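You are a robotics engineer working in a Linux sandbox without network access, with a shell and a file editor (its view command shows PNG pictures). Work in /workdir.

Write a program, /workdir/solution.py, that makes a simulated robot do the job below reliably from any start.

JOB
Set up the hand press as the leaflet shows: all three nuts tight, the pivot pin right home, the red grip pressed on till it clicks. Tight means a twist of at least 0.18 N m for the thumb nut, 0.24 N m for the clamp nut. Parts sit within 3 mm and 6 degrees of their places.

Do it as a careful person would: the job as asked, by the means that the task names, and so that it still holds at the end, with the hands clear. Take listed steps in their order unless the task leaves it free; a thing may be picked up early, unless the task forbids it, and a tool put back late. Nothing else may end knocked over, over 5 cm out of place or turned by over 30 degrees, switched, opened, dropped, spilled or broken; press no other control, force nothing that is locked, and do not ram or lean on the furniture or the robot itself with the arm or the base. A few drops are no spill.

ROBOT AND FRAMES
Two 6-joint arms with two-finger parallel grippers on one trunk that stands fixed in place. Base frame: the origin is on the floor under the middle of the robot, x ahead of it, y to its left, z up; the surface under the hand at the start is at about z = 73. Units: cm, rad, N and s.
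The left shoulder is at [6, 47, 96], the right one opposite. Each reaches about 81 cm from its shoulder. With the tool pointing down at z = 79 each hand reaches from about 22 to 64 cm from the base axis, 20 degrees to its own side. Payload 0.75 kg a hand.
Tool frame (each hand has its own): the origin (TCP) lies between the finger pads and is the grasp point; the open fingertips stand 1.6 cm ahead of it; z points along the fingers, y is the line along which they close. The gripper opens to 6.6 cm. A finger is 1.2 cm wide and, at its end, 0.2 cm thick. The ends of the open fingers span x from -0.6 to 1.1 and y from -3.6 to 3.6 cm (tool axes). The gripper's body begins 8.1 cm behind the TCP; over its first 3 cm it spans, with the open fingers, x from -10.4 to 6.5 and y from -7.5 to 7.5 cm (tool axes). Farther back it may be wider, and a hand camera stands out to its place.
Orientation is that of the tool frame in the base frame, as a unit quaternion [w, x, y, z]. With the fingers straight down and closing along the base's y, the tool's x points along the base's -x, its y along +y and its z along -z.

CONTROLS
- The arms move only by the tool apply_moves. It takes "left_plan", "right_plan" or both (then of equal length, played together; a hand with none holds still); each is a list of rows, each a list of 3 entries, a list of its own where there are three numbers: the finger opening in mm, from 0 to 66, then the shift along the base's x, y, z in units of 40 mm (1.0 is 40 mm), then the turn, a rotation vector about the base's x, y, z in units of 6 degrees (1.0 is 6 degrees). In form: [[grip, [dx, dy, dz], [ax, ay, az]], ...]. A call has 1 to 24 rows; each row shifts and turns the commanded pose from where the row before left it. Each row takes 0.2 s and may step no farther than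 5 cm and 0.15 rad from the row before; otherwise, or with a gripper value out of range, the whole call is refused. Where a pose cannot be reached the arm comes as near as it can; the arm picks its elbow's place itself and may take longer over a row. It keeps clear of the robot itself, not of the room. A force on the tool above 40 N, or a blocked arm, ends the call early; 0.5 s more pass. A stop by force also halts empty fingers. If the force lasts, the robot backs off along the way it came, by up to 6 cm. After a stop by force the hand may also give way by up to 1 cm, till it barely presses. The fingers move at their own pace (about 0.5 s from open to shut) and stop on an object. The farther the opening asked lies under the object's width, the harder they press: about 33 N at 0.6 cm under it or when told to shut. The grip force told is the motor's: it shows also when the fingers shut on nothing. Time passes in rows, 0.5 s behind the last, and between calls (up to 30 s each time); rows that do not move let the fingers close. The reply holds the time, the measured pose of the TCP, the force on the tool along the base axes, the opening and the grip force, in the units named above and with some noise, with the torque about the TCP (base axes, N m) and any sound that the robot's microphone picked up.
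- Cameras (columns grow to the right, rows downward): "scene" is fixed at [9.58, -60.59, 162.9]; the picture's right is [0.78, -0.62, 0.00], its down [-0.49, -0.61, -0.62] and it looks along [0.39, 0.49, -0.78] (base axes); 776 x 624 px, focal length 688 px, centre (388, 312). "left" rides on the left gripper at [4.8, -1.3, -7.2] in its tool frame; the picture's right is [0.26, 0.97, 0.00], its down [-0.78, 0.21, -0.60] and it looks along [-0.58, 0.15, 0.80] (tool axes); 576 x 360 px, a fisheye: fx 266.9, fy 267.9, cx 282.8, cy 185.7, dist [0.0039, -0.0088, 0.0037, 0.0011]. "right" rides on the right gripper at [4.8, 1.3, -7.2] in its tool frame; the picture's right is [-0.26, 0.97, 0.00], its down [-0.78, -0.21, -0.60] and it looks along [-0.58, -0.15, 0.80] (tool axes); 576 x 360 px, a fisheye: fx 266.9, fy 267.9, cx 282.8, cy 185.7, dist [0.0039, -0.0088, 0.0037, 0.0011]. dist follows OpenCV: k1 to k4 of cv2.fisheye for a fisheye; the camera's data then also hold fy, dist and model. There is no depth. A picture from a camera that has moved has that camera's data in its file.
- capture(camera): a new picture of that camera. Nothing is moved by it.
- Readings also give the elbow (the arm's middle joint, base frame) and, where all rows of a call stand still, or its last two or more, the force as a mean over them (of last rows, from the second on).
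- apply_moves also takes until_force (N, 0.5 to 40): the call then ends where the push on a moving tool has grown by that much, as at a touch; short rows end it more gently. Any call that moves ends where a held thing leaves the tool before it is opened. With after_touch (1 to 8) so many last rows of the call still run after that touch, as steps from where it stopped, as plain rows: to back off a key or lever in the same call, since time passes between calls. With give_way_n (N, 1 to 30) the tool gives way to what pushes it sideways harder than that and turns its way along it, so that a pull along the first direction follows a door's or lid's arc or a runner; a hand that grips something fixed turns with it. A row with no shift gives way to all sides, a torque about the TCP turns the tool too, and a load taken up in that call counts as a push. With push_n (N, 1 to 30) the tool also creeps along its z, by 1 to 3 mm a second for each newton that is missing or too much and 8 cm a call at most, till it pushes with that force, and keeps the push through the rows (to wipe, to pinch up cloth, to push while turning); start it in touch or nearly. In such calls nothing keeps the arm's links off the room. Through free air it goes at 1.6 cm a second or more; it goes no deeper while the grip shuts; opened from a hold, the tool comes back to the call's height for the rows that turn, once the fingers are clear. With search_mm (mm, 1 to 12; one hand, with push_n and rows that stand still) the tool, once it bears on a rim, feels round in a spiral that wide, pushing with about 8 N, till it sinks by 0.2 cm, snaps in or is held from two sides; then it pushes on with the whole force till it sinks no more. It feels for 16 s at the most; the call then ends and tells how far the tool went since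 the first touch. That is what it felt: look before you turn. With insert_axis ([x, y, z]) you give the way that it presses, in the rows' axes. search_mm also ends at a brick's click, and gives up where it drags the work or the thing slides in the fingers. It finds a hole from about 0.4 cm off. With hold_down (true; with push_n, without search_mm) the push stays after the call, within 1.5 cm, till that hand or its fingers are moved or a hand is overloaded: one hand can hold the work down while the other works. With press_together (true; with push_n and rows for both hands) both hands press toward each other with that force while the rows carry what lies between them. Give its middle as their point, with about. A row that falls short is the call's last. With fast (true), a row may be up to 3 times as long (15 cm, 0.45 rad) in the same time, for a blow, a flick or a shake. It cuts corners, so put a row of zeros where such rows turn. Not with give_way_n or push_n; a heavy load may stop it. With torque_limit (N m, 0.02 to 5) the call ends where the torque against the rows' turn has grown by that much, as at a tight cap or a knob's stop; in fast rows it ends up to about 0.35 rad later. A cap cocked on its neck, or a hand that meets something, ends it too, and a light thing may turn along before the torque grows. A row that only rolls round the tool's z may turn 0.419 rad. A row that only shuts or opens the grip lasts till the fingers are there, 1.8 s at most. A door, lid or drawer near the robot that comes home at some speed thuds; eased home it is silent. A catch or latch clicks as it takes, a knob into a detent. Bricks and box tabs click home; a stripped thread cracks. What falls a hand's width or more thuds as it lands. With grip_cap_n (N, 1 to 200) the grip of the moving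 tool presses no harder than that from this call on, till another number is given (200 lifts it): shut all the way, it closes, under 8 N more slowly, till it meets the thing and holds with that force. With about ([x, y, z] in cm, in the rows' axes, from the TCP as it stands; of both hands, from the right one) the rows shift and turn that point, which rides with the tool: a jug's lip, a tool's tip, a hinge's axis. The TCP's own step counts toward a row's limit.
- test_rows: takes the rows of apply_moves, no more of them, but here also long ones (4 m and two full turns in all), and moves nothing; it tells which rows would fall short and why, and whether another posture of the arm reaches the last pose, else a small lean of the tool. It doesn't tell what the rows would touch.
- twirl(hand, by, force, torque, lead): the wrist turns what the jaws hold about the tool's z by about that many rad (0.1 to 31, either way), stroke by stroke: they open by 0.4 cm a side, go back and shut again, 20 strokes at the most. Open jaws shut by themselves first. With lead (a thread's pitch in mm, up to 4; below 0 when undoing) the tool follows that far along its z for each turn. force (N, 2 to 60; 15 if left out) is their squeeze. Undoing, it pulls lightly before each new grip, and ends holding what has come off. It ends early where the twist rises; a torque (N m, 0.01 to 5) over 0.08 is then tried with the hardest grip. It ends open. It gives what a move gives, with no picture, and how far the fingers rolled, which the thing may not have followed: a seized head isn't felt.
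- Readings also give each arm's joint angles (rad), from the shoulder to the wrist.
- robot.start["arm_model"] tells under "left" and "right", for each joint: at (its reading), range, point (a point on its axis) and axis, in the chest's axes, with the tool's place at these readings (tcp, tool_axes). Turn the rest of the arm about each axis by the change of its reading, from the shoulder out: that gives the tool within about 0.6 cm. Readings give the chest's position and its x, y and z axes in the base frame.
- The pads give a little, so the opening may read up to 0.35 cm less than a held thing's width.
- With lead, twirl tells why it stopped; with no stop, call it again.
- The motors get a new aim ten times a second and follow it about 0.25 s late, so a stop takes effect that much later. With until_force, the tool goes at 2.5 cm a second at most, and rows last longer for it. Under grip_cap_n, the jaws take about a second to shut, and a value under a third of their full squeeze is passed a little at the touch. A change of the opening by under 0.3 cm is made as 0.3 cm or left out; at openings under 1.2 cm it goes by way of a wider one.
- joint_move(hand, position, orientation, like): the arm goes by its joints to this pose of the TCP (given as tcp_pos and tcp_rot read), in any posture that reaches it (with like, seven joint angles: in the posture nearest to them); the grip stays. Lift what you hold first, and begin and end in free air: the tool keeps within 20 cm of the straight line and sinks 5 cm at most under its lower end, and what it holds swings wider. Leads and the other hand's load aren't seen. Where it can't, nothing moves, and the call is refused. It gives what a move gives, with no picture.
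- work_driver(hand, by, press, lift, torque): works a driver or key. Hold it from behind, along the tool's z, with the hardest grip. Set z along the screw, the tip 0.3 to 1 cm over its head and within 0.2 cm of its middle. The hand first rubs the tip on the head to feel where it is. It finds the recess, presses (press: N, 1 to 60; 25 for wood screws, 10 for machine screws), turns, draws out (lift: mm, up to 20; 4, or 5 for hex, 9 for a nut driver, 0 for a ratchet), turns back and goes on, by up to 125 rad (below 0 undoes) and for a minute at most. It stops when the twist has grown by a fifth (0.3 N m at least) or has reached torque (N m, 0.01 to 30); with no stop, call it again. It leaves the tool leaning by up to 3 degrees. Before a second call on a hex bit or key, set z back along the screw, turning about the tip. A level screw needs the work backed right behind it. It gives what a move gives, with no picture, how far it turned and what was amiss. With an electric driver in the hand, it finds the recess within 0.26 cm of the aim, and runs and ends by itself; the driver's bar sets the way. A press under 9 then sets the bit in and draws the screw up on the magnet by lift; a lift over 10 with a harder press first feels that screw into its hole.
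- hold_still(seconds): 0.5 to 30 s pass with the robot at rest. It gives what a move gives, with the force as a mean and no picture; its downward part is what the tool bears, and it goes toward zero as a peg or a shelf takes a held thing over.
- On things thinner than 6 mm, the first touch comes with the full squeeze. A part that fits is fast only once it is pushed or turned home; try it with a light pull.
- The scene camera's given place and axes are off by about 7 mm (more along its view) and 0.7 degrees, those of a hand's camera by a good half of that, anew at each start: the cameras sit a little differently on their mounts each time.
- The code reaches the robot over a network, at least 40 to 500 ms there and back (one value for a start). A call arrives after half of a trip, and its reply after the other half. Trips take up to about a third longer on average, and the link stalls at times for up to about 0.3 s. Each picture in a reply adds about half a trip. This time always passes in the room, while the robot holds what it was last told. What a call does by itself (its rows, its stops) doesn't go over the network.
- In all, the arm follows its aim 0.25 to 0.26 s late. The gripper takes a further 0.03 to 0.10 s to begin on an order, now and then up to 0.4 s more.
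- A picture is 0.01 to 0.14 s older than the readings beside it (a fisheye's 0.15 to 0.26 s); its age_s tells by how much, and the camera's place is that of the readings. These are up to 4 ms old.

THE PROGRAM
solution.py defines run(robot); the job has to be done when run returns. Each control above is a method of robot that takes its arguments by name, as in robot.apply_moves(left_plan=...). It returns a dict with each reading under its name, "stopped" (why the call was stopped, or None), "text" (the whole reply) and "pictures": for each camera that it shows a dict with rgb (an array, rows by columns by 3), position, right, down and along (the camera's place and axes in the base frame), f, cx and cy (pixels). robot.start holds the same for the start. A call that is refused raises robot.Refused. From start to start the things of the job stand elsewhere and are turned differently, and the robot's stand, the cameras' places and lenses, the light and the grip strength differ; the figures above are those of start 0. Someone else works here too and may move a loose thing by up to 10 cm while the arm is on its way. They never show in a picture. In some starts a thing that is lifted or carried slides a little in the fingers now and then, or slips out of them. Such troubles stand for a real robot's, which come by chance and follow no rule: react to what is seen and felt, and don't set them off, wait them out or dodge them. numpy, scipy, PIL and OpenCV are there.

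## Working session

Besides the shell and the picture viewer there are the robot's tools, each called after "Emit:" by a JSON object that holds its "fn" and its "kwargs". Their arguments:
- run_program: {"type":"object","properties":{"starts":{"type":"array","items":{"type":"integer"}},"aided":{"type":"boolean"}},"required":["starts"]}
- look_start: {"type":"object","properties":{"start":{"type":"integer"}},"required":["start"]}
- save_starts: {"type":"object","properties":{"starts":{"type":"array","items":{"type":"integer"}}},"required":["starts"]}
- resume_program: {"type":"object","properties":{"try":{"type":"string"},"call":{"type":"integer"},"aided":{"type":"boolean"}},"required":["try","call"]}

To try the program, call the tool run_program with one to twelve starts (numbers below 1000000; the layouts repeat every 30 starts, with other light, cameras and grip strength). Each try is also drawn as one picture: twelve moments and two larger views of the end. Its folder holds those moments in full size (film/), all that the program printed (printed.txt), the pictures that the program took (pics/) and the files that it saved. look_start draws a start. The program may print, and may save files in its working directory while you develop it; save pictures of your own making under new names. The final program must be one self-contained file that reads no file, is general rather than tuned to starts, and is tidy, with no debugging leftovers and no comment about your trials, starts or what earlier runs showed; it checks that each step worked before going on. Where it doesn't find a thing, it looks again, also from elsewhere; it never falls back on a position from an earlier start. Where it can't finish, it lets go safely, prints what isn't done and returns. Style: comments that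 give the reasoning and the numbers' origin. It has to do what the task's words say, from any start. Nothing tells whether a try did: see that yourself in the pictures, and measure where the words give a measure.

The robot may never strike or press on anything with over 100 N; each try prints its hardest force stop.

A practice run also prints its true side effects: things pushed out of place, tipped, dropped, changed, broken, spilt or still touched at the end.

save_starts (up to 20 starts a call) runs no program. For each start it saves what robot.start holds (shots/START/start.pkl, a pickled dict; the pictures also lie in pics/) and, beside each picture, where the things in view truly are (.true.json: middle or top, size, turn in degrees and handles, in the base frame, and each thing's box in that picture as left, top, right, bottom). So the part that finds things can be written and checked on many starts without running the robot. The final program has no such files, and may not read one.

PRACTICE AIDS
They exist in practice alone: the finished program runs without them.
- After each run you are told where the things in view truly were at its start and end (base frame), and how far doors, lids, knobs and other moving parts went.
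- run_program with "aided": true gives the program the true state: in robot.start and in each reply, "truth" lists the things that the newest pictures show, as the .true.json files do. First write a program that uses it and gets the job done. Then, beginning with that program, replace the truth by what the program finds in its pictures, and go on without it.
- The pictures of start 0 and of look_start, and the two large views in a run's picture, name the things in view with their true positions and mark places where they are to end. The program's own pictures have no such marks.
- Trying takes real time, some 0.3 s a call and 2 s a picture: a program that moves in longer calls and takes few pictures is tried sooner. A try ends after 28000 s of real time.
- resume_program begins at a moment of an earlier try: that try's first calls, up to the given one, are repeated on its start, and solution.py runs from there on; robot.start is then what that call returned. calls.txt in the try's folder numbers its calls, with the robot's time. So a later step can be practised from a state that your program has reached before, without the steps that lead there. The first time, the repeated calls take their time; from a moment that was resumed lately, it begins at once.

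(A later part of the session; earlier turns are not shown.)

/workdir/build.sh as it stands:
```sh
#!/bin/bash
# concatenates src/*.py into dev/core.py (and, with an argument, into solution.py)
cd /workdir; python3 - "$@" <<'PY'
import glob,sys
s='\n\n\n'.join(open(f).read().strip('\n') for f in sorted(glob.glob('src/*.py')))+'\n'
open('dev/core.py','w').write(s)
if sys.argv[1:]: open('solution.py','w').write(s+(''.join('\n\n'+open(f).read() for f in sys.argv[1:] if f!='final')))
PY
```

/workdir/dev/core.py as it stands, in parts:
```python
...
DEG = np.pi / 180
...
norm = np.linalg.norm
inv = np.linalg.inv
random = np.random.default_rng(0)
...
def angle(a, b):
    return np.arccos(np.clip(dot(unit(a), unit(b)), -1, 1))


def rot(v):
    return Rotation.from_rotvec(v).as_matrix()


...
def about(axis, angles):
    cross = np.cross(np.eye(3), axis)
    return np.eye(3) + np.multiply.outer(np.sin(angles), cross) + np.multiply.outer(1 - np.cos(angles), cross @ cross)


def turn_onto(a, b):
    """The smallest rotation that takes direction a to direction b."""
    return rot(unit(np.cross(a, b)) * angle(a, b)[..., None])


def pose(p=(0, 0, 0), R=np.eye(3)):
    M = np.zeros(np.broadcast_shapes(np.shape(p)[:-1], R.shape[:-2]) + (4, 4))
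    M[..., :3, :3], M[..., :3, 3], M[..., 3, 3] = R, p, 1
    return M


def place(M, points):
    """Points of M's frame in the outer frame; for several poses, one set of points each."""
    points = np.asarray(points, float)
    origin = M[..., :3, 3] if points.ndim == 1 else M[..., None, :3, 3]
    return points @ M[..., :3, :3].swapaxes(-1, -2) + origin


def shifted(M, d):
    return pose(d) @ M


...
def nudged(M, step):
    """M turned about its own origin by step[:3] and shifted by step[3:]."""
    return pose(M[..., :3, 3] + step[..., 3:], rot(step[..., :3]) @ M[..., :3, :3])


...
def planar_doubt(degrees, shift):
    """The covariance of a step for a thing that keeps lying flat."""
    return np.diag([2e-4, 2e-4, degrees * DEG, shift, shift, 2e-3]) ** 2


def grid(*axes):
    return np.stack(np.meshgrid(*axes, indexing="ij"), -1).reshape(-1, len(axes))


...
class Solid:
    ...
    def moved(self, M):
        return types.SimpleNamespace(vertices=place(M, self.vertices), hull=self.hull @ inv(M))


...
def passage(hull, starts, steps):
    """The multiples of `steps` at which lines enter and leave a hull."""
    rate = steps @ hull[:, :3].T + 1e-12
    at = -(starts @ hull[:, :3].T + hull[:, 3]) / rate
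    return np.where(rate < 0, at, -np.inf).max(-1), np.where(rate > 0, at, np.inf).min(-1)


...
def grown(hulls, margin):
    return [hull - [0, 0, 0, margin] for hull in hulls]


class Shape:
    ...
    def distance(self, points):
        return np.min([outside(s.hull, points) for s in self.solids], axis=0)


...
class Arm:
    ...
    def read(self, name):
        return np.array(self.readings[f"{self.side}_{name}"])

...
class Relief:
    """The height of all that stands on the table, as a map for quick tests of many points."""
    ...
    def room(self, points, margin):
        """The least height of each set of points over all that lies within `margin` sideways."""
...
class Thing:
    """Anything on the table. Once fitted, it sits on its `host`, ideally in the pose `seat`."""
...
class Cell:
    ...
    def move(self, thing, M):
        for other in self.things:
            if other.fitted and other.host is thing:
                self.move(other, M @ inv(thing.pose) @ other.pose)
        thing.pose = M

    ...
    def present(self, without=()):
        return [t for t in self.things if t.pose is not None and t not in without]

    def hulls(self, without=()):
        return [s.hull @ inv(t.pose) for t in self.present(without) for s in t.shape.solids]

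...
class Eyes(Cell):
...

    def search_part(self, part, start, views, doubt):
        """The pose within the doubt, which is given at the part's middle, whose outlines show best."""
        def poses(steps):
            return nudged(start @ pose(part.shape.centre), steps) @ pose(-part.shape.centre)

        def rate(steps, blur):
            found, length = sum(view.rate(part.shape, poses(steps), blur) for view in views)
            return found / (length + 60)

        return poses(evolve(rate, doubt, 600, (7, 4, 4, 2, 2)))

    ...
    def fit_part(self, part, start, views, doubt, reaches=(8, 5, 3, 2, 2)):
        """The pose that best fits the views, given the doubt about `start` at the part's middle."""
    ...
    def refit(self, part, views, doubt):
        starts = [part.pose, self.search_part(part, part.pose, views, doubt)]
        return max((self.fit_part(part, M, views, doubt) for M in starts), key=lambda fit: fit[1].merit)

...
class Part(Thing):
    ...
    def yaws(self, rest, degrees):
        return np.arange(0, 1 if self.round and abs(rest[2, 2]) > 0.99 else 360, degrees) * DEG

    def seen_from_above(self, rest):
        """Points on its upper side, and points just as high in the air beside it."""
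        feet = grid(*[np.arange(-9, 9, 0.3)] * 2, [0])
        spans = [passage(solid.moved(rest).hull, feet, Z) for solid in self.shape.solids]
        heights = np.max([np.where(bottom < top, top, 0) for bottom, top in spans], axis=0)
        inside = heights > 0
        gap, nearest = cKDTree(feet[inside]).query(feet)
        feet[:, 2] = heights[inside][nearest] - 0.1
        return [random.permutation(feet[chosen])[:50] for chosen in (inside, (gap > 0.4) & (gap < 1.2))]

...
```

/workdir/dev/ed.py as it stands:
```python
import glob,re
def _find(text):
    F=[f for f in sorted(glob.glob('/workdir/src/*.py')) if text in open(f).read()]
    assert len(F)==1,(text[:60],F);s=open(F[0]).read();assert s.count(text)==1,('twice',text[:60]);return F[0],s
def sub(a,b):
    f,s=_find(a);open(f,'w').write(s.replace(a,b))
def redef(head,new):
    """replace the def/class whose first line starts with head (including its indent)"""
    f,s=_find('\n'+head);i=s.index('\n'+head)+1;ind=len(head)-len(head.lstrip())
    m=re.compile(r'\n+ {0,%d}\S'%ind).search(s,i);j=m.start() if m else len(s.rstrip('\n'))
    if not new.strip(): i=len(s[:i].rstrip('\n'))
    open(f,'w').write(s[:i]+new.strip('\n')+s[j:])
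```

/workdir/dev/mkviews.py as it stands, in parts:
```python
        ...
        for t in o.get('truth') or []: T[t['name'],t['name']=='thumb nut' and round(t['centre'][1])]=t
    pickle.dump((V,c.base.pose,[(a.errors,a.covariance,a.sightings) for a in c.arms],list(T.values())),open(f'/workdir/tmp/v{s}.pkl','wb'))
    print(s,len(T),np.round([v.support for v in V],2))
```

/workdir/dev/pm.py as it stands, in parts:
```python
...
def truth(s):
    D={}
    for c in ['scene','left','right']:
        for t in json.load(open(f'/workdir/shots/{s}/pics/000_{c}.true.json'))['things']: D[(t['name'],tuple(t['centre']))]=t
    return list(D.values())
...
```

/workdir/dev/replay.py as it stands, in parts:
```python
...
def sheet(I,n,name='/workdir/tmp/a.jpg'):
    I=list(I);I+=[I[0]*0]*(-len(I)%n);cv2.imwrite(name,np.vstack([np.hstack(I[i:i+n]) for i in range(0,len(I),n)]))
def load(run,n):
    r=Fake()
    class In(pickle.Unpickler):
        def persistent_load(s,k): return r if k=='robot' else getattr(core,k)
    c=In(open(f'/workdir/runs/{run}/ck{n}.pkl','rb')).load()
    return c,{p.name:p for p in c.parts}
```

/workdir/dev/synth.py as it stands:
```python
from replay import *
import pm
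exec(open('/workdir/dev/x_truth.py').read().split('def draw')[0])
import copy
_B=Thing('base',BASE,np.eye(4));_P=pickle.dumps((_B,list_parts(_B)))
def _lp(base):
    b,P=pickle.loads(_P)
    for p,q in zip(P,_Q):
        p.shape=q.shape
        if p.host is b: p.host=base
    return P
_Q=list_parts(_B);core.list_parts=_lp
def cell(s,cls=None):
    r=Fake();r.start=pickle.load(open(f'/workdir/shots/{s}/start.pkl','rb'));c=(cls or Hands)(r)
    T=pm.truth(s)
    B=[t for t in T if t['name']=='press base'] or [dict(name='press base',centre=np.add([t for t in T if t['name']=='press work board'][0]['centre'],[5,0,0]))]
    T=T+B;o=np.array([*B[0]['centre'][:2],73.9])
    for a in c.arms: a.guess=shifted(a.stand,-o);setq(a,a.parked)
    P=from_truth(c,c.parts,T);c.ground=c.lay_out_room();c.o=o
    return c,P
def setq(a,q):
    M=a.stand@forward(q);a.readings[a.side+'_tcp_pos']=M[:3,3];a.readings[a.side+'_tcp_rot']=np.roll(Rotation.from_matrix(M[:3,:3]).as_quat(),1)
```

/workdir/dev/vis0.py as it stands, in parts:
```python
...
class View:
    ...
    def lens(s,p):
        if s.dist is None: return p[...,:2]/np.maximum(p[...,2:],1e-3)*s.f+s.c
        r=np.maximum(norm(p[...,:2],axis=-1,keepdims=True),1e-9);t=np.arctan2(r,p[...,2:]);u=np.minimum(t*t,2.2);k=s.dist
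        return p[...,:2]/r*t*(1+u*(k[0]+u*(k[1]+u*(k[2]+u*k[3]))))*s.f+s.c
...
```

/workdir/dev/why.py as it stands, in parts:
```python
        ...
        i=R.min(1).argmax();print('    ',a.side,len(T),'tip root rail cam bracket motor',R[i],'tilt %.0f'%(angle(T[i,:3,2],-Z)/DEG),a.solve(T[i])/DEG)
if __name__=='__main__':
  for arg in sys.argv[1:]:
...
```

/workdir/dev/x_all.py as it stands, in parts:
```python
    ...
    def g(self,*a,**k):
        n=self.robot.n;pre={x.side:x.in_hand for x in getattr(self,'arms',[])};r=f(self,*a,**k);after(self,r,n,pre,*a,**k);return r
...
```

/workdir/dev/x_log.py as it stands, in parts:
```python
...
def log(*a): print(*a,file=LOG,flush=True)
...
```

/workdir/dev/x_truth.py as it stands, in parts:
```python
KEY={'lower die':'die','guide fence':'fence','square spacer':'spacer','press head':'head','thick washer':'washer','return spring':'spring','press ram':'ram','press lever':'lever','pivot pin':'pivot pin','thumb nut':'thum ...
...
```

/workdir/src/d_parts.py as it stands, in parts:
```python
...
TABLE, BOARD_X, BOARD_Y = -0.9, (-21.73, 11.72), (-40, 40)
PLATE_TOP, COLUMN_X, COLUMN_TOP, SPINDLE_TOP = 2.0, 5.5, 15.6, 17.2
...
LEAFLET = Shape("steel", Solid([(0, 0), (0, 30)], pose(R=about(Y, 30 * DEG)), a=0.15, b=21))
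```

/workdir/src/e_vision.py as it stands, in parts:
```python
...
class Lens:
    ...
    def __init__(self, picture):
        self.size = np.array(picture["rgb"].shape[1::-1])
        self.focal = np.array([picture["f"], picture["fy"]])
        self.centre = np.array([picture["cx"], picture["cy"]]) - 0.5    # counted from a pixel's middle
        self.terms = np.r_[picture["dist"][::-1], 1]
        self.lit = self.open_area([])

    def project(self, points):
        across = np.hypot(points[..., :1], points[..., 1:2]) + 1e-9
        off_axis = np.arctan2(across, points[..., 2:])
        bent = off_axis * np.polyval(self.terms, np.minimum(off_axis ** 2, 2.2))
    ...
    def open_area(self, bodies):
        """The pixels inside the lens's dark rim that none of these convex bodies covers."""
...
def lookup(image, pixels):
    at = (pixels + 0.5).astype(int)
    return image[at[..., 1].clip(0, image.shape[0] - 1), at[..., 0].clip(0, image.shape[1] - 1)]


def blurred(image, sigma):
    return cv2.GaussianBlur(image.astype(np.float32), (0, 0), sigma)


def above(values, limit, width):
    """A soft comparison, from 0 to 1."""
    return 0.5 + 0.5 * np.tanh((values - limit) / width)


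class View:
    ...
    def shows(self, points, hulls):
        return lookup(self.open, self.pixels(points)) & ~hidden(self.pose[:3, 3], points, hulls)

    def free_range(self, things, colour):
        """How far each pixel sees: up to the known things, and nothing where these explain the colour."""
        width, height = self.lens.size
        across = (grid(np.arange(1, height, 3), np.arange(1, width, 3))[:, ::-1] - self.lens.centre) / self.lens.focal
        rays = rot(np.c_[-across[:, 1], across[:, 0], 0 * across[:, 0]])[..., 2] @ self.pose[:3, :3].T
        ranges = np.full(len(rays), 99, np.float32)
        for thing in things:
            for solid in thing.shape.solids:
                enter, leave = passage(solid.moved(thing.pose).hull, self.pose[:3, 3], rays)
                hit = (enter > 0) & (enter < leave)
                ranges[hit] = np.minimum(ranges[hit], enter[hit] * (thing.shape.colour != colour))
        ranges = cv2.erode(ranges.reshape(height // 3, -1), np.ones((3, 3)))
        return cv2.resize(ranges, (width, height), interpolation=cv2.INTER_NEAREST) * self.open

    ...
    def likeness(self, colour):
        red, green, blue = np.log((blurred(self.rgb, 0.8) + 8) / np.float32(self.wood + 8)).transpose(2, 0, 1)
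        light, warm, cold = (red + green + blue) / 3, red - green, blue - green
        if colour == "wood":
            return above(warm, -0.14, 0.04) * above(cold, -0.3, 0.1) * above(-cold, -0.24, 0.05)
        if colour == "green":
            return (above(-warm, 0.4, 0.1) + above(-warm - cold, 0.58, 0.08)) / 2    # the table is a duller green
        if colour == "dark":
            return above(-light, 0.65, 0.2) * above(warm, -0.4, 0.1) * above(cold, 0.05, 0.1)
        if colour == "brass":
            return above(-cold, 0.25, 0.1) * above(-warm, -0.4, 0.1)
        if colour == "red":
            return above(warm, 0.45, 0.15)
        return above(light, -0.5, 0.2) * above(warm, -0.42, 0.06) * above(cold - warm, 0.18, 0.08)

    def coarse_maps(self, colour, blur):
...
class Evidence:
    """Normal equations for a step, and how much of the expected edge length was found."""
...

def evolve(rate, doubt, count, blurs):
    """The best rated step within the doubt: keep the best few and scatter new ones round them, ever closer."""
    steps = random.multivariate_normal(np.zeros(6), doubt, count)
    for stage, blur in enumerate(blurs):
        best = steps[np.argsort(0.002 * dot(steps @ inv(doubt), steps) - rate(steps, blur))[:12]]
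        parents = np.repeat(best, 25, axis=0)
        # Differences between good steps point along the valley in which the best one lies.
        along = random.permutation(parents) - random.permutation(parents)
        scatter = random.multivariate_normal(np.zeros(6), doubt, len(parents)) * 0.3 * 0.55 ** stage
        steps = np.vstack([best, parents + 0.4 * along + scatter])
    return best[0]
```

```bash
cd /workdir && cat > src/i_seek.py <<'E'
# ---------------------------------------------------------------- finding the loose parts

class Haze:
    """The space over the table in cells, each with the share of the views that see a colour through it."""
    CELL, CORNER, SIZE = 0.4, np.array([BOARD_X[0] - 4, -52, TABLE]), (124, 260, 28)
    RIM = 22            # cells; half the length of the longest part and a little more

    def __init__(self, views, things):
        cells = np.float32(grid(*map(np.arange, self.SIZE)) * self.CELL + self.CORNER)
        self.views, self.sights, self.feet = views, [], cells.reshape(*self.SIZE, 3)[:, :, :1] * [1, 1, 0]
        for view in views:
            away = norm(cells - np.float32(view.pose[:3, 3]), axis=1)
            near = np.flatnonzero(away < 52).astype(np.int32)
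            pixels = view.pixels(cells[near])
            seen = lookup(view.open, pixels)
            self.sights.append((near[seen], np.int16(pixels[seen] + 0.5), away[near][seen]))
        self.ranges = np.full((len(views), *views[0].lens.rays.shape[:2]), 99.0)
        self.colours = np.full(self.ranges.shape, "", object)
        for thing in things:
            self.explain(thing)

    def explain(self, thing):
        """A known thing hides what is behind it, and its own colour is no sign of another."""
        for view, ranges, colours in zip(self.views, self.ranges, self.colours):
            camera = inv(thing.pose) @ view.pose
            rays, toward = view.lens.rays @ camera[:3, :3].T, thing.shape.centre - camera[:3, 3]
            near = np.nonzero(norm(np.cross(rays, toward), axis=2) < thing.shape.radius + 0.5)
            for hull in grown([solid.hull for solid in thing.shape.solids], 0.3):
                enter, leave = passage(hull, camera[:3, 3], rays[near])
                hit = (enter > 0) & (enter < np.minimum(leave, ranges[near]))
                at = near[0][hit], near[1][hit]
                ranges[at], colours[at] = enter[hit] + 1, thing.shape.colour

    def shares(self, colour):
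        total, count = np.zeros((2, np.prod(self.SIZE)), np.float32)
        for view, (cells, pixels, away), ranges, colours in zip(self.views, self.sights, self.ranges, self.colours):
            x, y = pixels.T
            weight = (away < (ranges * (colours != colour))[y // 3, x // 3]) * (35 / np.maximum(away, 20)) ** 2
            total[cells] += weight * view.likeness(colour)[y, x]
            count[cells] += weight
        shares = (total / (count + 0.4)).reshape(self.SIZE).transpose(2, 0, 1)
        return np.pad(shares, [(0, 0)] + [(self.RIM, self.RIM)] * 2, "edge").copy()

    def guesses(self, part, floor):
        """Poses in which the part's upper side has its colour and the air beside it hasn't, best first."""
        def mean_at(points):
            cells = np.round((points - TABLE * Z) / self.CELL).astype(int) + [self.RIM, self.RIM, 0]
            cells = cells.clip(0, [2 * self.RIM, 2 * self.RIM, self.SIZE[2] - 1])
            return sum(shares[k, i:i + self.SIZE[0], j:j + self.SIZE[1]] for i, j, k in cells) / len(cells)

        shares, ground, found = self.shares(part.shape.colour), -floor.room(self.feet, 0), []
        for rest in part.rests:
            top, beside = part.seen_from_above(rest)
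            # It lies on the table, the board or the base, or up to 1 cm higher on a holder or an edge.
            stances = grid([TABLE, 0, 0.8, PLATE_TOP], part.yaws(rest, 12))
            stances = pose(stances[:, :1] * Z, about(Z, stances[:, 1]))
            contrast = np.array([(mean_at(place(M, top)) - mean_at(place(M, beside)))
                                 * (np.abs(M[2, 3] - ground - 0.45) < 0.6) for M in stances])
            best = contrast.max(0)
            for i, j in np.argwhere((best > 0.1) & (best == cv2.dilate(best, np.ones((9, 9))))):
                found.append((best[i, j], shifted(stances[contrast[:, i, j].argmax()] @ rest, self.feet[i, j, 0])))
        return sorted(found, key=lambda guess: -guess[0])


class Finder(Eyes):
    @property
    def floor(self):
        return Relief([t.shape.solids[0].moved(t.pose) for t in (self.board, self.base)])

    def locate(self, part, start, views, floor):
        """Fit a loose part: at rest on the floor, unless a raised or leaning pose is plainly better."""
        middle = place(start, part.shape.centre)
        views = [view for view in views if view.shows(place(start, part.shape.points), []).mean() > 0.3]
        views = sorted(views, key=lambda view: norm(view.pose[:3, 3] - middle))[:4]
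        if not views:
            return start, Evidence()
        doubt = np.diag([10 * DEG] * 3 + [0.4] * 3) ** 2
        free = self.fit_part(part, self.search_part(part, start, views, doubt), views, doubt, (4, 3, 2, 2))
        fits = []
        for M in (start, free[0]):
            for level in np.unique(-floor.room(place(M, part.shape.points[:, None]) * [1, 1, 0], 0).round(1))[:2]:
                flat = self.search_part(part, part.laid_flat(M, level), views, planar_doubt(6, 0.3), 100)
                fits.append(self.fit_part(part, flat, views, planar_doubt(6, 0.3), (3, 2, 2)))
        flat = max(fits, key=lambda fit: fit[1].merit)
        return free if free[1].merit > 1.25 * max(flat[1].merit, 0) + 2 else flat
E
./py - <<'E'
from ed import *
redef('    def free_range','')
sub('''        self.lit = self.open_area([])
''','''        self.lit = self.open_area([])
        # The ray through every third pixel; the distortion is under a pixel and left out here.
        v, u = ((grid(*[np.arange(1, n, 3) for n in self.size[::-1]]) - self.centre[::-1]) / self.focal[::-1]).T
        self.rays = (rot(np.c_[-v, u, 0 * u]) @ Z).reshape(self.size[1] // 3, -1, 3)
''')
sub('''    def seen_from_above(''','''    def laid_flat(self, M, level):
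        """The pose next to M in which it rests on a floor at that level."""
        turns = (M @ self.symmetries)[:, :3, :3]
        i, k = np.unravel_index((turns[:, 2] @ np.array(self.rests)[:, 2, :3].T).argmax(), (len(turns), len(self.rests)))
        R = turn_onto(turns[i] @ self.rests[k][2, :3], Z) @ turns[i]
        return pose([*(place(M, self.shape.centre) - R @ self.shape.centre)[:2], level + self.rests[k][2, 3]], R)

    def seen_from_above(''')
sub("def search_part(self, part, start, views, doubt):","def search_part(self, part, start, views, doubt, count=400):")
sub("poses(evolve(rate, doubt, 600, (7, 4, 4, 2, 2)))","poses(evolve(rate, doubt, count, (7, 4, 4, 2, 2)))")
sub("parents = np.repeat(best, 25, axis=0)","parents = np.repeat(best, min(count // 20, 25), axis=0)")
E
./build.sh; cat > dev/t_find.py <<'E'
from synth import *
def setup(s,cls=None):
    c,P=cell(s-30,cls or Finder);V,B,A,_=pickle.load(open(f'/workdir/tmp/v{s}.pkl','rb'));c.move(c.base,B)
    c.things=c.landmarks+c.parts
    for p in c.parts: p.pose=None
    for v in V: v.lens.rays=c.arms[0].lens.rays
    T={}
    for t in pm.truth(s-30):
        T.setdefault(KEY.get(t['name'],t['name']),[]).append(dict(t,p=np.array(t['centre'])-c.o))
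    return c,P,V[2:],T
if __name__=='__main__':
  for s in map(int,sys.argv[1:]):
    c,P,V,T=setup(s);t0=time.process_time()
    L=Thing('leaflet',LEAFLET);start=pose([20,0,TABLE]);D=planar_doubt(12,4);D[4,4]=25**2
    def rate(steps,blur):
        f,l=sum(v.rate(LEAFLET,nudged(start,steps),blur) for v in V);return f/(l+600)
    M=nudged(start,evolve(rate,D,1000,(14,14,14,7,7,4)));L.pose,e=c.fit_part(L,M,V,planar_doubt(3,1));c.things.append(L)
    floor=c.floor;out=[];H=Haze(V,c.present([c.board]));tg=0
    for p in sorted(c.parts,key=lambda p:-p.shape.radius):
        t1=time.process_time();G=H.guesses(p,floor);tg+=time.process_time()-t1
        G=[g for g in G[:4] if g[0]>.6*G[0][0]]
        F=[c.locate(p,M,V,floor) for _,M in G];k=int(np.argmax([e.support+g[0] for (_,e),g in zip(F,G)]));p.pose,e=F[k];H.explain(p)
        tt=T.get(p.name.replace('left ','').replace('right ',''));m=place(p.pose,p.shape.centre)
        d=min(norm(m-t['p']) for t in tt) if tt else -1
        if not 0<=d<.3 or e.support<.6 or k: out.append('   %s d%.1f k%d %s tilt%.0f '%(p.name,d,k,m.round(1),angle(p.pose[:3,2],Z)/DEG)+' '.join('%.2f/%.2f(%d)'%(g[0],e.support,e.expected) for g,(_,e) in zip(G,F)))
    print(s,'cpu %.1f guess %.1f'%(time.process_time()-t0,tg));print('\n'.join(out))
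    pickle.dump({t.name:t.pose for t in c.things},open(f'/workdir/tmp/f{s}.pkl','wb'))
E
./py t_find.py 31 35 36 37 40 41 > tmp/o1 & ./py t_find.py 43 48 51 52 55 58 >tmp/o2; wait; cat tmp/o1 tmp/o2
```

```text
31 cpu 23.5 guess 5.2
   head d4.8 k0 [13.1 18.2  3.4] tilt0 0.47/0.23(463) 0.43/0.20(457)
   clamp nut d0.1 k3 [-16.1  34.4   1. ] tilt0 0.40/0.22(51) 0.34/0.17(52) 0.33/0.62(52) 0.29/0.89(50)
   die d0.6 k1 [-21.8 -11.1   1.3] tilt90 0.38/0.21(48) 0.35/0.52(67) 0.34/0.18(59) 0.33/0.25(46)
   spring d0.0 k3 [  0.9 -30.4   1.1] tilt0 0.69/0.36(69) 0.54/0.39(67) 0.48/0.54(70) 0.42/0.77(70)
   right thumb nut d0.3 k0 [ -1.3 -10.9   0.8] tilt4 0.67/0.72(71) 0.61/0.59(81)
35 cpu 22.7 guess 5.0
   spacer d0.1 k2 [16.1 10.3  0.7] tilt90 0.49/0.26(140) 0.43/0.26(190) 0.42/0.80(203) 0.34/0.20(85)
   red grip d0.1 k1 [-11.  -18.    3.2] tilt0 0.49/0.31(150) 0.48/0.80(146)
   die d0.2 k0 [-23.8  -9.4   0.4] tilt180 0.32/0.45(105) 0.32/0.35(35) 0.29/0.31(50) 0.29/0.23(68)
   spring d0.1 k2 [  8.3 -10.2   1.1] tilt0 0.62/0.47(108) 0.58/0.43(83) 0.50/0.67(122) 0.42/0.42(82)
36 cpu 22.3 guess 4.9
   red grip d0.0 k3 [ -7.7 -27.6   3.2] tilt0 0.62/0.75(118) 0.56/0.37(100) 0.56/0.23(39) 0.52/0.91(52)
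   pivot pin d1.2 k1 [-15.3 -28.7   0.6] tilt84 0.71/0.39(30) 0.56/0.69(24)
   clamp nut d0.0 k1 [-15.8  22.2   1. ] tilt0 0.27/0.51(123) 0.27/0.90(130) 0.23/0.25(84) 0.22/0.48(55)
   die d0.1 k1 [-20.3 -31.    1.3] tilt0 0.31/0.71(85) 0.31/0.86(64) 0.29/0.63(61) 0.21/0.20(62)
   spring d42.9 k0 [-16.   16.    1.2] tilt50 0.75/0.40(127) 0.54/0.39(117) 0.53/0.57(118) 0.45/0.69(127)
   washer d43.2 k0 [  9.8 -18.7   0.2] tilt0 0.47/0.45(116) 0.37/0.21(20) 0.30/0.19(54)
37 cpu 26.4 guess 5.3
   fence d2.3 k1 [-22.5 -19.5   1.7] tilt23 0.37/0.48(303) 0.37/0.50(270) 0.34/0.37(296) 0.32/0.27(229)
   clamp nut d0.0 k2 [-13.4  20.9   1. ] tilt0 0.39/0.48(57) 0.31/0.15(54) 0.26/0.85(91) 0.25/0.45(92)
   die d0.1 k1 [-2.4 10.8  1.2] tilt0 0.32/0.60(120) 0.29/0.79(99) 0.28/0.51(95) 0.27/0.17(53)
   spring d56.8 k0 [-15.9  16.    1.1] tilt115 0.72/0.45(119) 0.48/0.40(114) 0.47/0.35(25) 0.45/0.59(61)
   washer d57.3 k0 [  6.2 -36.8   0.2] tilt0 0.32/0.47(41) 0.28/0.14(99) 0.28/0.48(60) 0.25/0.14(51)
40 cpu 24.2 guess 5.1
   red grip d0.0 k1 [ -6.4 -26.8   3.2] tilt0 0.63/0.35(94) 0.61/0.87(120) 0.51/0.20(38) 0.51/0.58(45)
   pivot pin d4.0 k0 [-17.3 -31.9   3.4] tilt23 0.65/0.68(21) 0.57/0.65(27) 0.42/0.38(63) 0.41/0.33(71)
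   clamp nut d38.8 k0 [-11.9 -12.2   1. ] tilt17 0.28/0.49(80) 0.23/0.46(95) 0.23/0.31(5) 0.23/0.28(68)
   die d38.0 k1 [-21.3  25.    1.3] tilt90 0.24/0.21(51) 0.22/0.44(76) 0.22/0.33(57) 0.20/0.24(59)
   spring d-1.0 k0 [-16.   16.    1.1] tilt117 0.69/0.47(92) 0.54/0.44(89) 0.48/0.48(94)
   washer d33.4 k0 [  1.6 -12.4   1.1] tilt38 0.40/0.50(99) 0.25/0.20(81) 0.25/0.15(53) 0.24/0.22(70)
41 cpu 24.0 guess 5.4
   ram d0.1 k0 [  7.1 -36.8   4.6] tilt0 0.71/0.57(41) 0.62/0.23(118) 0.49/0.44(100) 0.44/0.19(29)
   pivot pin d0.2 k2 [-16.  -28.6   1.4] tilt85 0.49/0.39(40) 0.47/0.48(37) 0.46/0.68(46) 0.39/0.41(73)
   clamp nut d66.7 k0 [-13.2 -36.9   1.7] tilt90 0.38/0.43(34) 0.30/0.31(31) 0.29/0.49(131) 0.26/0.37(75)
   die d41.3 k2 [-26.3   2.1   0.4] tilt90 0.30/0.22(64) 0.29/0.25(72) 0.29/0.30(71) 0.28/0.29(42)
   spring d44.8 k0 [-16.   15.9   1. ] tilt61 0.56/0.47(94) 0.43/0.43(98) 0.39/0.28(20) 0.38/0.47(89)
   washer d45.0 k0 [ 14.9 -16.7  -0.7] tilt0 0.31/0.50(95) 0.28/0.21(21) 0.27/0.16(17) 0.24/0.16(70)
43 cpu 27.8 guess 5.2
   lever d0.1 k1 [  2.8 -24.3   3.8] tilt0 0.44/0.31(252) 0.43/0.81(331) 0.40/0.26(262) 0.39/0.42(336)
   ram d60.7 k0 [-15.6  15.1   4.7] tilt12 0.63/0.50(83) 0.57/0.20(121) 0.53/0.57(114) 0.52/0.36(123)
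   red grip d0.0 k1 [ -8.7 -21.1   3.2] tilt0 0.59/0.27(121) 0.54/0.86(141)
   clamp nut d0.0 k2 [-16.7  33.3   1. ] tilt0 0.37/0.59(15) 0.36/0.60(82) 0.30/0.92(83) 0.30/0.47(25)
   die d25.1 k0 [-26.7  30.1   0.4] tilt90 0.32/0.26(75) 0.27/0.25(81) 0.26/0.21(71) 0.26/0.26(71)
   spring d33.1 k0 [-15.4   7.6   1.8] tilt91 0.67/0.67(98) 0.65/0.57(106) 0.54/0.49(97) 0.48/0.38(77)
   washer d40.1 k0 [  9.6 -14.8   0.2] tilt0 0.44/0.49(106) 0.37/0.30(33) 0.36/0.44(69) 0.33/0.56(65)
48 cpu 24.4 guess 5.3
   ram d1.8 k1 [ 15.  -39.1   0. ] tilt86 0.46/0.26(120) 0.44/0.36(58) 0.43/0.24(123) 0.42/0.15(78)
   pivot pin d2.7 k0 [-16.4 -31.    2.9] tilt15 0.45/0.50(17) 0.37/0.26(112) 0.36/0.28(101) 0.36/0.31(107)
   clamp nut d25.3 k0 [ 2.2 24.5  1.7] tilt90 0.28/0.77(34) 0.23/0.47(83) 0.22/0.39(1) 0.22/0.51(18)
   die d0.1 k3 [-17.2 -10.    1.2] tilt0 0.25/0.69(109) 0.24/0.58(84) 0.22/0.24(56) 0.20/0.82(90)
   spring d41.7 k0 [-16.   16.    1.1] tilt67 0.71/0.47(81) 0.54/0.51(75) 0.53/0.52(109) 0.52/0.40(87)
   washer d41.8 k0 [ 11.6 -15.3   1.2] tilt23 0.50/0.51(111)
51 cpu 22.6 guess 5.0
   head d0.1 k1 [ 1.8 28.4  4.3] tilt0 0.42/0.30(426) 0.40/0.82(411) 0.38/0.30(418) 0.28/0.20(279)
   clamp nut d0.1 k1 [-23.   23.2   0.6] tilt14 0.33/0.43(111) 0.25/0.63(110) 0.23/0.57(17) 0.23/0.56(15)
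   die d0.1 k2 [ -9.1 -32.9   1.3] tilt0 0.22/0.47(53) 0.22/0.73(71) 0.21/0.81(52) 0.19/0.23(99)
   spring d58.2 k0 [-16.1  16.1   1.1] tilt90 0.76/0.35(76) 0.57/0.35(82) 0.55/0.53(59) 0.50/0.57(26)
   washer d58.2 k0 [  3.3 -38.9   0.2] tilt0 0.49/0.51(60)
52 cpu 27.2 guess 5.5
   head d0.8 k1 [ 5.5 24.8  4.3] tilt0 0.35/0.34(358) 0.35/0.37(467) 0.29/0.22(663) 0.25/0.20(326)
   clamp nut d77.4 k3 [ 22.2 -36.3   2.4] tilt95 0.29/0.40(91) 0.29/0.50(111) 0.28/0.33(73) 0.25/0.58(43)
   die d0.8 k0 [-23.7   7.3   0.4] tilt90 0.33/0.44(102) 0.31/0.41(111) 0.28/0.46(91) 0.22/0.36(56)
   spring d-1.0 k0 [-16.   16.    1.1] tilt90 0.73/0.37(94) 0.53/0.43(100) 0.45/0.55(50)
   washer d57.0 k0 [  4.7 -37.1   0.2] tilt0 0.36/0.59(50) 0.31/0.56(58) 0.26/0.20(68) 0.25/0.23(78)
55 cpu 19.3 guess 4.8
   head d0.2 k0 [ 6.3 24.   4.3] tilt5 0.42/0.38(591) 0.26/0.34(86)
   pivot pin d0.1 k1 [-16.  -28.6   1.7] tilt91 0.70/0.56(30) 0.56/0.70(62) 0.43/0.27(101)
   clamp nut d0.0 k2 [-10.8  17.9   1. ] tilt0 0.44/0.39(34) 0.39/0.36(26) 0.29/0.86(87)
   spring d-1.0 k0 [-16.   16.    1.1] tilt117 0.66/0.46(81) 0.49/0.36(84) 0.47/0.54(84)
   washer d32.6 k0 [11.6 -1.3  1.2] tilt35 0.44/0.48(94)
58 cpu 24.1 guess 5.2
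   head d0.4 k0 [ 2.7 26.2  4.3] tilt0 0.41/0.37(621) 0.31/0.18(426) 0.30/0.25(612)
   clamp nut d63.0 k0 [ -7.3 -34.2   1.7] tilt90 0.41/0.42(37) 0.34/0.48(36) 0.25/0.55(58)
   die d62.9 k1 [-11.3  28.    2. ] tilt159 0.26/0.33(53) 0.26/0.41(67) 0.25/0.34(44) 0.25/0.26(41)
   spring d0.1 k3 [ 13.3 -27.8   0.2] tilt0 0.64/0.44(74) 0.50/0.59(69) 0.49/0.37(77) 0.45/0.74(74)
```

```bash
cd /workdir && ./py - <<'E'
from t_find import *
I=[];S={}
for s in(31,37,40,41,43,48,52,58):
    c,P,V,T=setup(s)
    for n in('clamp nut','die','spring','pivot pin'):
        if n not in T: I+=[np.zeros((96,96,3),np.uint8)]*4;continue
        p=T[n][0]['p'];W=sorted([v for v in V if v.shows(p[None],[])[0]],key=lambda v:norm(v.pose[:3,3]-p))
        S.setdefault(n,[]).append([int(norm(v.pose[:3,3]-p)) for v in W[:3]])
        for v in (W*2)[:2]:
            u=tuple(v.pixels(p).tolist());L=cv2.cvtColor((v.likeness(P[n].shape.colour)*255*(.5+.5*v.open)).astype(np.uint8),8)
            I+=[cv2.resize(cv2.getRectSubPix(x,(48,48),u),None,fx=2,fy=2) for x in(v.rgb[...,::-1].copy(),L)]
sheet(I,16);print(S)
E
```

```text
{'clamp nut': [[34, 70], [33, 36, 44], [33, 36, 51], [29, 33, 38], [29, 39, 39], [], [31, 67, 85], [31, 55]], 'die': [[38, 48, 52], [33, 41, 43], [33, 39, 43], [34], [32, 36, 47], [33, 37, 39], [28, 29, 41], [33]], 'spring': [[30, 39, 66], [35, 46, 49], [35, 42, 48], [35, 37, 38], [31, 37, 41], [34, 44, 48]], 'pivot pin': [[30, 35, 35], [29, 34, 43], [31], [32, 34, 53], [28, 31, 33], [33], [31, 31, 36], [26]]}
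```

View /workdir/tmp/a.jpg

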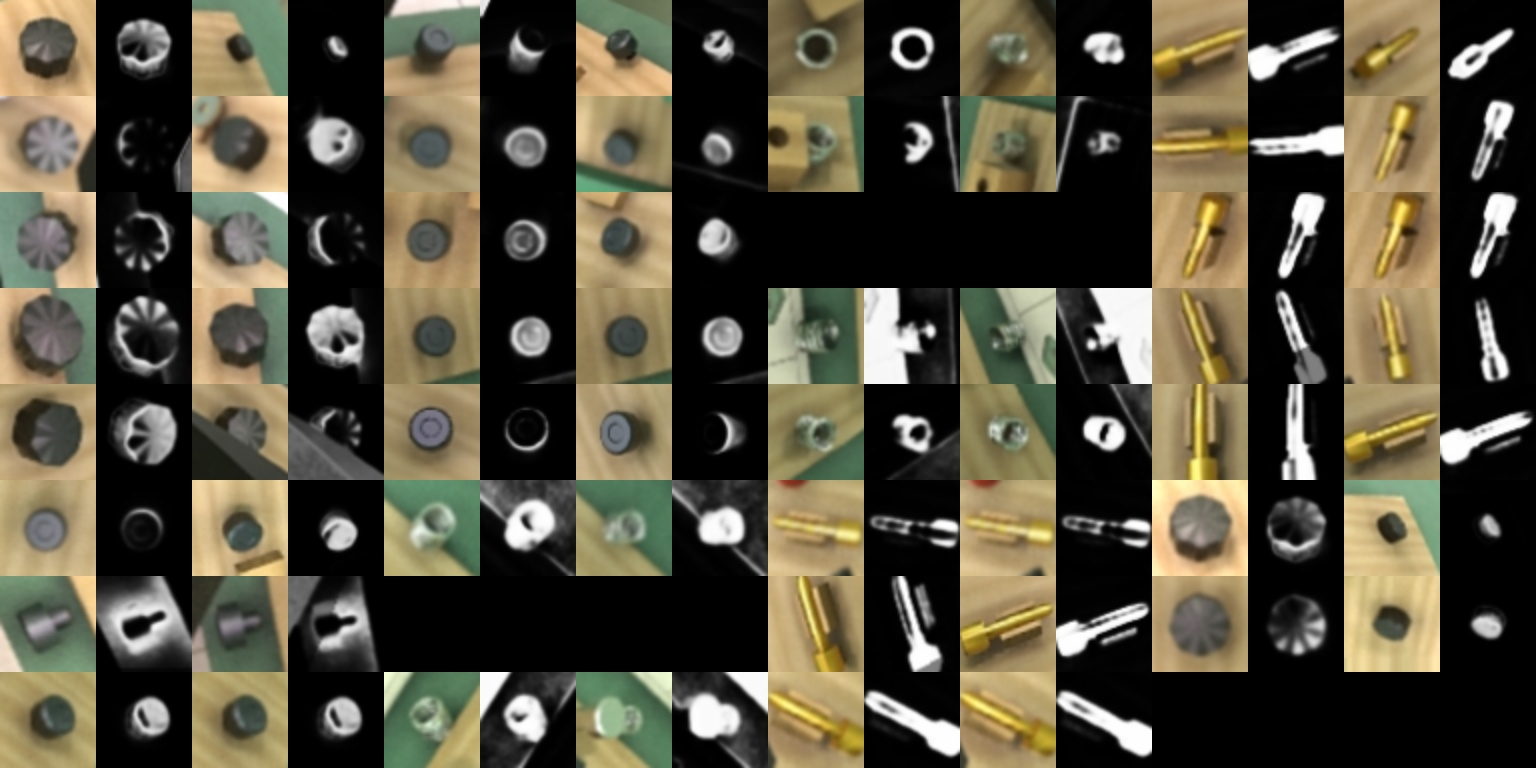

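```bash
cd /workdir && ./py - <<'E'
from t_find import *
S={}
for s in(31,35,36,37,40,41,43,48,51,52,55,58):
    c,P,V,T=setup(s);F=pickle.load(open(f'/workdir/tmp/f{s}.pkl','rb'));c.things.append(Thing('leaflet',LEAFLET,F['leaflet']))
    for p in c.parts:
        tt=T.get(p.name.replace('left ','').replace('right ',''))
        if tt and min(norm(place(F[p.name],p.shape.centre)-t['p']) for t in tt)<.25: p.pose=F[p.name]
    for v in V:
        r,g,b=np.log((blurred(v.rgb,.8)+8)/np.float32(v.wood+8)).transpose(2,0,1);C=np.dstack([(r+g+b)/3,r-g,b-g,r+b-2*g,b-r])
        def add(k,pts,H):
            ok=v.shows(pts,H)&(norm(pts-v.pose[:3,3],axis=1)<48);S.setdefault(k,[]).append(lookup(C,v.pixels(pts[ok])))
        H=grown(c.hulls([c.board]),.5)+c.hulls()[:1]
        add('wood',grid(np.arange(-21,11),np.arange(-39,40),[.05]),H);add('front',grid([-24,-23.5],np.arange(-45,45),[-.85]),H);add('back',grid(np.arange(14,22),np.arange(-45,45),[-.85]),H)
        for p in c.parts:
            if p.pose is not None:
                q=random.uniform(p.shape.vertices.min(0),p.shape.vertices.max(0),(300,3));q=q[p.shape.distance(q)<-.35][:40]
                add(p.name.split()[-1] if p.shape.colour!='brass' else 'brass',place(p.pose,q),grown(c.hulls([p,c.board]),.3))
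print('light | warm | cold | w+c | c-w  (3,20,50,80,97)')
for k,x in S.items():
    x=np.vstack(x)
    if len(x): print('%-7s'%k,' | '.join(' '.join('%d'%(100*y) for y in np.percentile(x[:,i],[3,20,50,80,97])) for i in range(5)))
E
```

```text
light | warm | cold | w+c | c-w  (3,20,50,80,97)
wood    -41 -11 0 8 19 | -5 -1 0 1 4 | -7 -3 0 3 7 | -11 -4 0 4 9 | -6 -3 0 2 8
front   -50 -33 -23 -16 -7 | -44 -39 -36 -33 -27 | 7 11 14 16 19 | -36 -27 -22 -17 -8 | 44 47 50 52 55
back    -69 -47 -36 -28 -21 | -52 -48 -46 -44 -41 | 0 3 6 8 10 | -50 -44 -40 -36 -31 | 48 51 53 55 58
fence   -14 17 35 47 54 | -20 -16 -12 -9 -6 | 17 21 29 32 35 | -1 6 18 21 23 | 28 37 40 45 51
spacer  -223 -142 -112 -86 -70 | -26 -22 -16 -9 -2 | 0 10 16 22 25 | -13 -5 0 5 10 | 3 20 36 43 45
brass   -107 -56 -32 7 41 | -9 -1 2 7 17 | -117 -83 -69 -29 18 | -104 -80 -62 -29 10 | -130 -86 -74 -29 26
nut     -131 -85 -57 -28 -15 | -18 -14 -11 -8 -3 | 10 21 26 28 31 | 0 8 14 19 24 | 14 35 38 40 42
spring  -151 -90 -30 -4 11 | -23 -19 -16 -12 0 | -7 7 15 20 25 | -14 -7 -1 4 9 | -7 20 32 38 44
ram     -57 -41 -28 0 24 | -27 -21 -1 1 2 | -11 -7 -2 14 20 | -16 -10 -5 -1 4 | -11 -7 -3 37 42
grip    -116 -98 -83 -64 -18 | 51 72 86 97 103 | -9 -5 0 7 24 | 49 74 88 98 108 | -103 -97 -88 -68 -33
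die     -157 -106 -68 -35 19 | -37 -24 -19 -15 -10 | 12 23 30 34 38 | -20 -1 10 18 26 | 31 46 50 53 57
head    -158 -100 -76 -56 -26 | -77 -68 -61 -52 -33 | -13 -9 -5 1 9 | -88 -74 -66 -54 -29 | 28 47 57 64 70
lever   -142 -110 -91 -70 -59 | -28 -25 -21 -10 -4 | 0 11 20 25 30 | -10 -4 0 4 13 | 5 21 44 50 53
```

```bash
cd /workdir && ./py - <<'E'
from ed import *
sub('''        if colour == "dark":
            return above(-light, 0.65, 0.2) * above(warm, -0.4, 0.1) * above(cold, 0.05, 0.1)
''','')
sub('''        return above(light, -0.5, 0.2) * above(warm, -0.42, 0.06) * above(cold - warm, 0.18, 0.08)
''','''        neutral = above(warm, -0.3, 0.04) * above(warm + cold, -0.14, 0.06)
        grey = neutral * above(cold - warm, 0.16, 0.07)
        if colour == "dark":    # from above it mirrors the ceiling
            return np.maximum(grey * above(-light, 0.1, 0.2), neutral * above(-light, 1, 0.15) * above(-warm, -0.2, 0.1))
        return grey * above(light, -0.5, 0.2)
''')
redef('    def locate','''
    def locate(self, part, starts, views):
        """Fit a loose part: at rest on the floor, unless a raised or leaning pose is plainly better."""
        def fit(start, doubt, count):
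            return self.fit_part(part, self.search_part(part, start, views, doubt, count), views, doubt, (4, 3, 2, 2))

        middle = place(starts[0], part.shape.centre)
        views = [view for view in views if view.shows(place(starts[0], part.shape.points), []).mean() > 0.3]
        views = sorted(views, key=lambda view: norm(view.pose[:3, 3] - middle))[:4]
        if not views:
            return starts[0], Evidence()
        shift = 0.25 + 0.06 * part.shape.radius
        doubt = np.diag([10 * DEG] * 3 + [shift, shift, 0.4]) ** 2
        free = best_of(fit(M, doubt, 400) for M in starts)
        levels = np.unique(-self.floor.room(place(free[0], part.shape.points[:, None]) * [1, 1, 0], 0).round(1))
        flat = best_of(fit(part.laid_flat(M, level), planar_doubt(6, shift), 120)
                       for M in (*starts, free[0]) for level in levels)
        return free if free[1].merit > 1.25 * max(flat[1].merit, 0) + 2 else flat

    def recognise(self, views):
        """Place the missing parts that the views show plainly. Returns the likeliest poses of the others."""
        haze, tried = Haze(views, self.present([self.board])), []
        for sure, depth in ((0.72, 2), (0.6, 4)):
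            for part in sorted(self.missing, key=lambda p: -p.shape.radius):
                for starts in haze.guesses(part, self.floor)[:depth]:
                    known = [fit for p, M, fit in tried if p is part and norm(M - starts[0]) < 0.01]
                    M, evidence = known[0] if known else self.locate(part, starts, views)
                    tried.append((part, starts[0], (M, evidence)))
                    if evidence.found > sure * (evidence.expected + 6):
                        part.pose = M
                        haze.explain(part)
                        break
        return tried
''')
sub('''class Finder(Eyes):
''','''class Finder(Eyes):
    @property
    def missing(self):
        return [part for part in self.parts if part.pose is None]

''')
sub('''def evolve(''','''def best_of(fits):
    return max(fits, key=lambda fit: fit[1].merit)


def evolve(''')
sub("return max((self.fit_part(part, M, views, doubt) for M in starts), key=lambda fit: fit[1].merit)","return best_of(self.fit_part(part, M, views, doubt) for M in starts)")
redef('    def guesses','''
    def guesses(self, part, floor):
        """Poses in which the part's upper side has its colour and the air beside it hasn't.

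        They come as a few for each place, and the best place first.
        """
        def mean_at(points):
            cells = np.round((points - TABLE * Z) / self.CELL).astype(int) + [self.RIM, self.RIM, 0]
            cells = cells.clip(0, [2 * self.RIM, 2 * self.RIM, self.SIZE[2] - 1])
            return sum(shares[k, i:i + self.SIZE[0], j:j + self.SIZE[1]] for i, j, k in cells) / len(cells)

        shares, ground, poses, contrasts = self.shares(part.shape.colour), -floor.room(self.feet, 0), [], []
        for rest in part.rests:
            top, beside = part.seen_from_above(rest)
            # It lies on the table, the board or the base, or up to 1 cm higher on a holder or an edge.
            for level, yaw in grid([TABLE, 0, 0.8, PLATE_TOP], part.yaws(rest, 12)):
                M, possible = pose(level * Z, about(Z, yaw)), np.abs(level - ground - 0.45) < 0.6
                contrasts.append(np.float16((mean_at(place(M, top)) - mean_at(place(M, beside))) * possible))
                poses.append(M @ rest)
        poses, contrasts = np.array(poses), np.array(contrasts)
        best = np.float32(contrasts.max(0))
        peaks = np.argwhere((best > 0.15) & (best == cv2.dilate(best, np.ones((9, 9)))))
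        found = []
        for i, j in sorted(peaks, key=lambda peak: -best[tuple(peak)])[:6]:
            nearby = contrasts[:, max(i - 2, 0):i + 3, max(j - 2, 0):j + 3].max((1, 2))
            found.append([])
            while len(found[-1]) < 3 and nearby.max() > 0.75 * best[i, j]:
                M = poses[nearby.argmax()]
                found[-1].append(shifted(M, self.feet[i, j, 0]))
                nearby[part.turn_between(M, poses) < 40 * DEG] = 0
        return found
''')
sub('''    def laid_flat(''','''    def turn_between(self, M, poses):
        traces = np.einsum("sij,...ij->...s", (M @ self.symmetries)[:, :3, :3], poses[..., :3, :3])
        return np.arccos(np.clip((traces.max(-1) - 1) / 2, -1, 1))

    def laid_flat(''')
E
./build.sh; python3 - <<'E'
s=open('/workdir/dev/t_find.py').read()
s=s[:s.index('    floor=c.floor')]+'''    R=c.recognise(V);out=[]
    for p in c.parts:
        tt=T.get(p.name.replace('left ','').replace('right ',''))
        D=lambda M:min(norm(place(M,p.shape.centre)-t['p']) for t in tt) if tt else -1
        if p.pose is None or not 0<=D(p.pose)<.25: out.append('   %s %s '%(p.name,'MISSING' if p.pose is None else 'at %s tilt %.0f'%(place(p.pose,p.shape.centre).round(1),angle(p.pose[:3,2],Z)/DEG))+' '.join('d%.1f:%.2f(%d)'%(D(M),e.support,e.expected) for q,_,(M,e) in R if q is p))
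    print(s,'cpu %.1f'%(time.process_time()-t0),len(R));print('\\n'.join(out))
    pickle.dump({t.name:t.pose for t in c.things},open(f'/workdir/tmp/f{s}.pkl','wb'))
'''
open('/workdir/dev/t_find.py','w').write(s)
E
./py t_find.py 31 35 36 37 40 41 > tmp/o1 & ./py t_find.py 43 48 51 52 55 58 >tmp/o2; wait; cat tmp/o1 tmp/o2
```

```text
31 cpu 37.3 29
   right thumb nut at [ -1.3 -10.9   0.9] tilt 5 d0.3:0.73(71) d24.2:0.41(21) d0.3:0.73(71)
   head MISSING d4.8:0.23(463) d10.5:0.21(425) d6.1:0.24(478) d0.5:0.23(486) d4.8:0.28(432) d55.1:0.24(271)
   spring MISSING d49.4:0.50(63) d0.0:0.55(75) d0.0:0.55(71) d28.6:0.35(45) d44.6:0.38(50) d29.8:0.61(46)
   lever at [  2.8 -24.3   4. ] tilt 1 d0.3:0.70(301) d3.3:0.44(328) d0.3:0.70(301)
35 cpu 29.3 27

36 cpu 26.7 25
   spring at [-20.1 -31.    1.9] tilt 17 d42.9:0.46(120) d40.6:0.51(96) d0.1:0.56(114) d15.8:0.50(27) d31.8:0.67(59)
   pivot pin MISSING d3.2:0.55(21) d1.2:0.69(23) d3.2:0.55(21) d1.2:0.69(23)
37 cpu 36.1 28
   fence MISSING d0.3:0.52(302) d0.3:0.52(302) d0.1:0.60(299) d2.0:0.36(299) d54.1:0.37(217) d56.9:0.49(224)
   spring MISSING d56.8:0.47(115) d30.3:0.42(94) d30.3:0.41(94) d37.8:0.61(98) d60.4:0.58(20) d36.2:0.43(91)
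40 cpu 26.2 23
   spring MISSING d-1.0:0.49(92) d-1.0:0.52(90) d-1.0:0.52(90) d-1.0:0.37(55) d-1.0:0.37(76) d-1.0:0.54(28)
41 cpu 30.9 27
   spring MISSING d44.9:0.45(97) d12.8:0.37(20) d12.7:0.39(18) d52.6:0.43(66) d58.6:0.43(87) d77.6:0.44(31)
   ram MISSING d63.7:0.23(120) d56.2:0.36(108) d67.3:0.31(141) d66.3:0.21(146) d35.3:0.36(60) d35.2:0.42(46)
43 cpu 29.7 23
   spring at [-15.4   7.5   1.7] tilt 89 d33.1:0.67(68) d39.7:0.54(102) d33.1:0.67(68)
   ram MISSING d60.6:0.50(83) d60.1:0.39(99) d42.9:0.21(62) d32.5:0.40(80) d1.3:0.54(88) d43.6:0.22(118)
48 cpu 30.6 30
   ram MISSING d53.3:0.37(136) d49.8:0.39(145) d0.1:0.53(61) d84.9:0.28(24) d43.8:0.16(39) d90.0:0.37(38)
51 cpu 29.4 23
   clamp nut at [-23.1  23.5   0.6] tilt 101 d0.6:0.53(99) d58.3:0.50(63) d0.3:0.63(108)
   spring at [ -9.1 -32.9   1.8] tilt 92 d58.1:0.50(76) d0.1:0.57(58) d13.3:0.68(34)
52 cpu 35.1 33
   head MISSING d0.5:0.38(462) d0.1:0.38(444) d0.5:0.38(461) d5.6:0.31(304) d7.7:0.25(655) d22.0:0.23(356)
   clamp nut MISSING d0.9:0.51(70) d23.3:0.41(108) d0.9:0.51(70) d70.5:0.31(73) d52.8:0.29(99) d52.5:0.53(60)
   spring at [  4.2 -36.8   1.1] tilt 0 d-1.0:0.53(100) d-1.0:0.50(46) d-1.0:0.59(63) d-1.0:0.49(45) d-1.0:0.41(65) d-1.0:0.76(61)
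55 cpu 36.0 34
   die MISSING d1.0:0.67(31) d28.7:0.40(116) d1.0:0.67(31) d39.5:0.41(42) d43.6:0.53(96) d21.5:0.24(29)
   spring at [11.7 -1.2  1.1] tilt 0 d-1.0:0.47(81) d-1.0:0.45(78) d-1.0:0.55(38) d-1.0:0.70(102)
   pivot pin MISSING d3.5:0.51(28) d0.2:0.60(51) d3.5:0.51(28) d0.2:0.60(51) d4.2:0.34(46)
58 cpu 28.3 25
   pivot pin at [-15.7 -28.9   0.6] tilt 84 d1.1:0.70(32) d12.1:0.32(125) d1.1:0.70(32)
```

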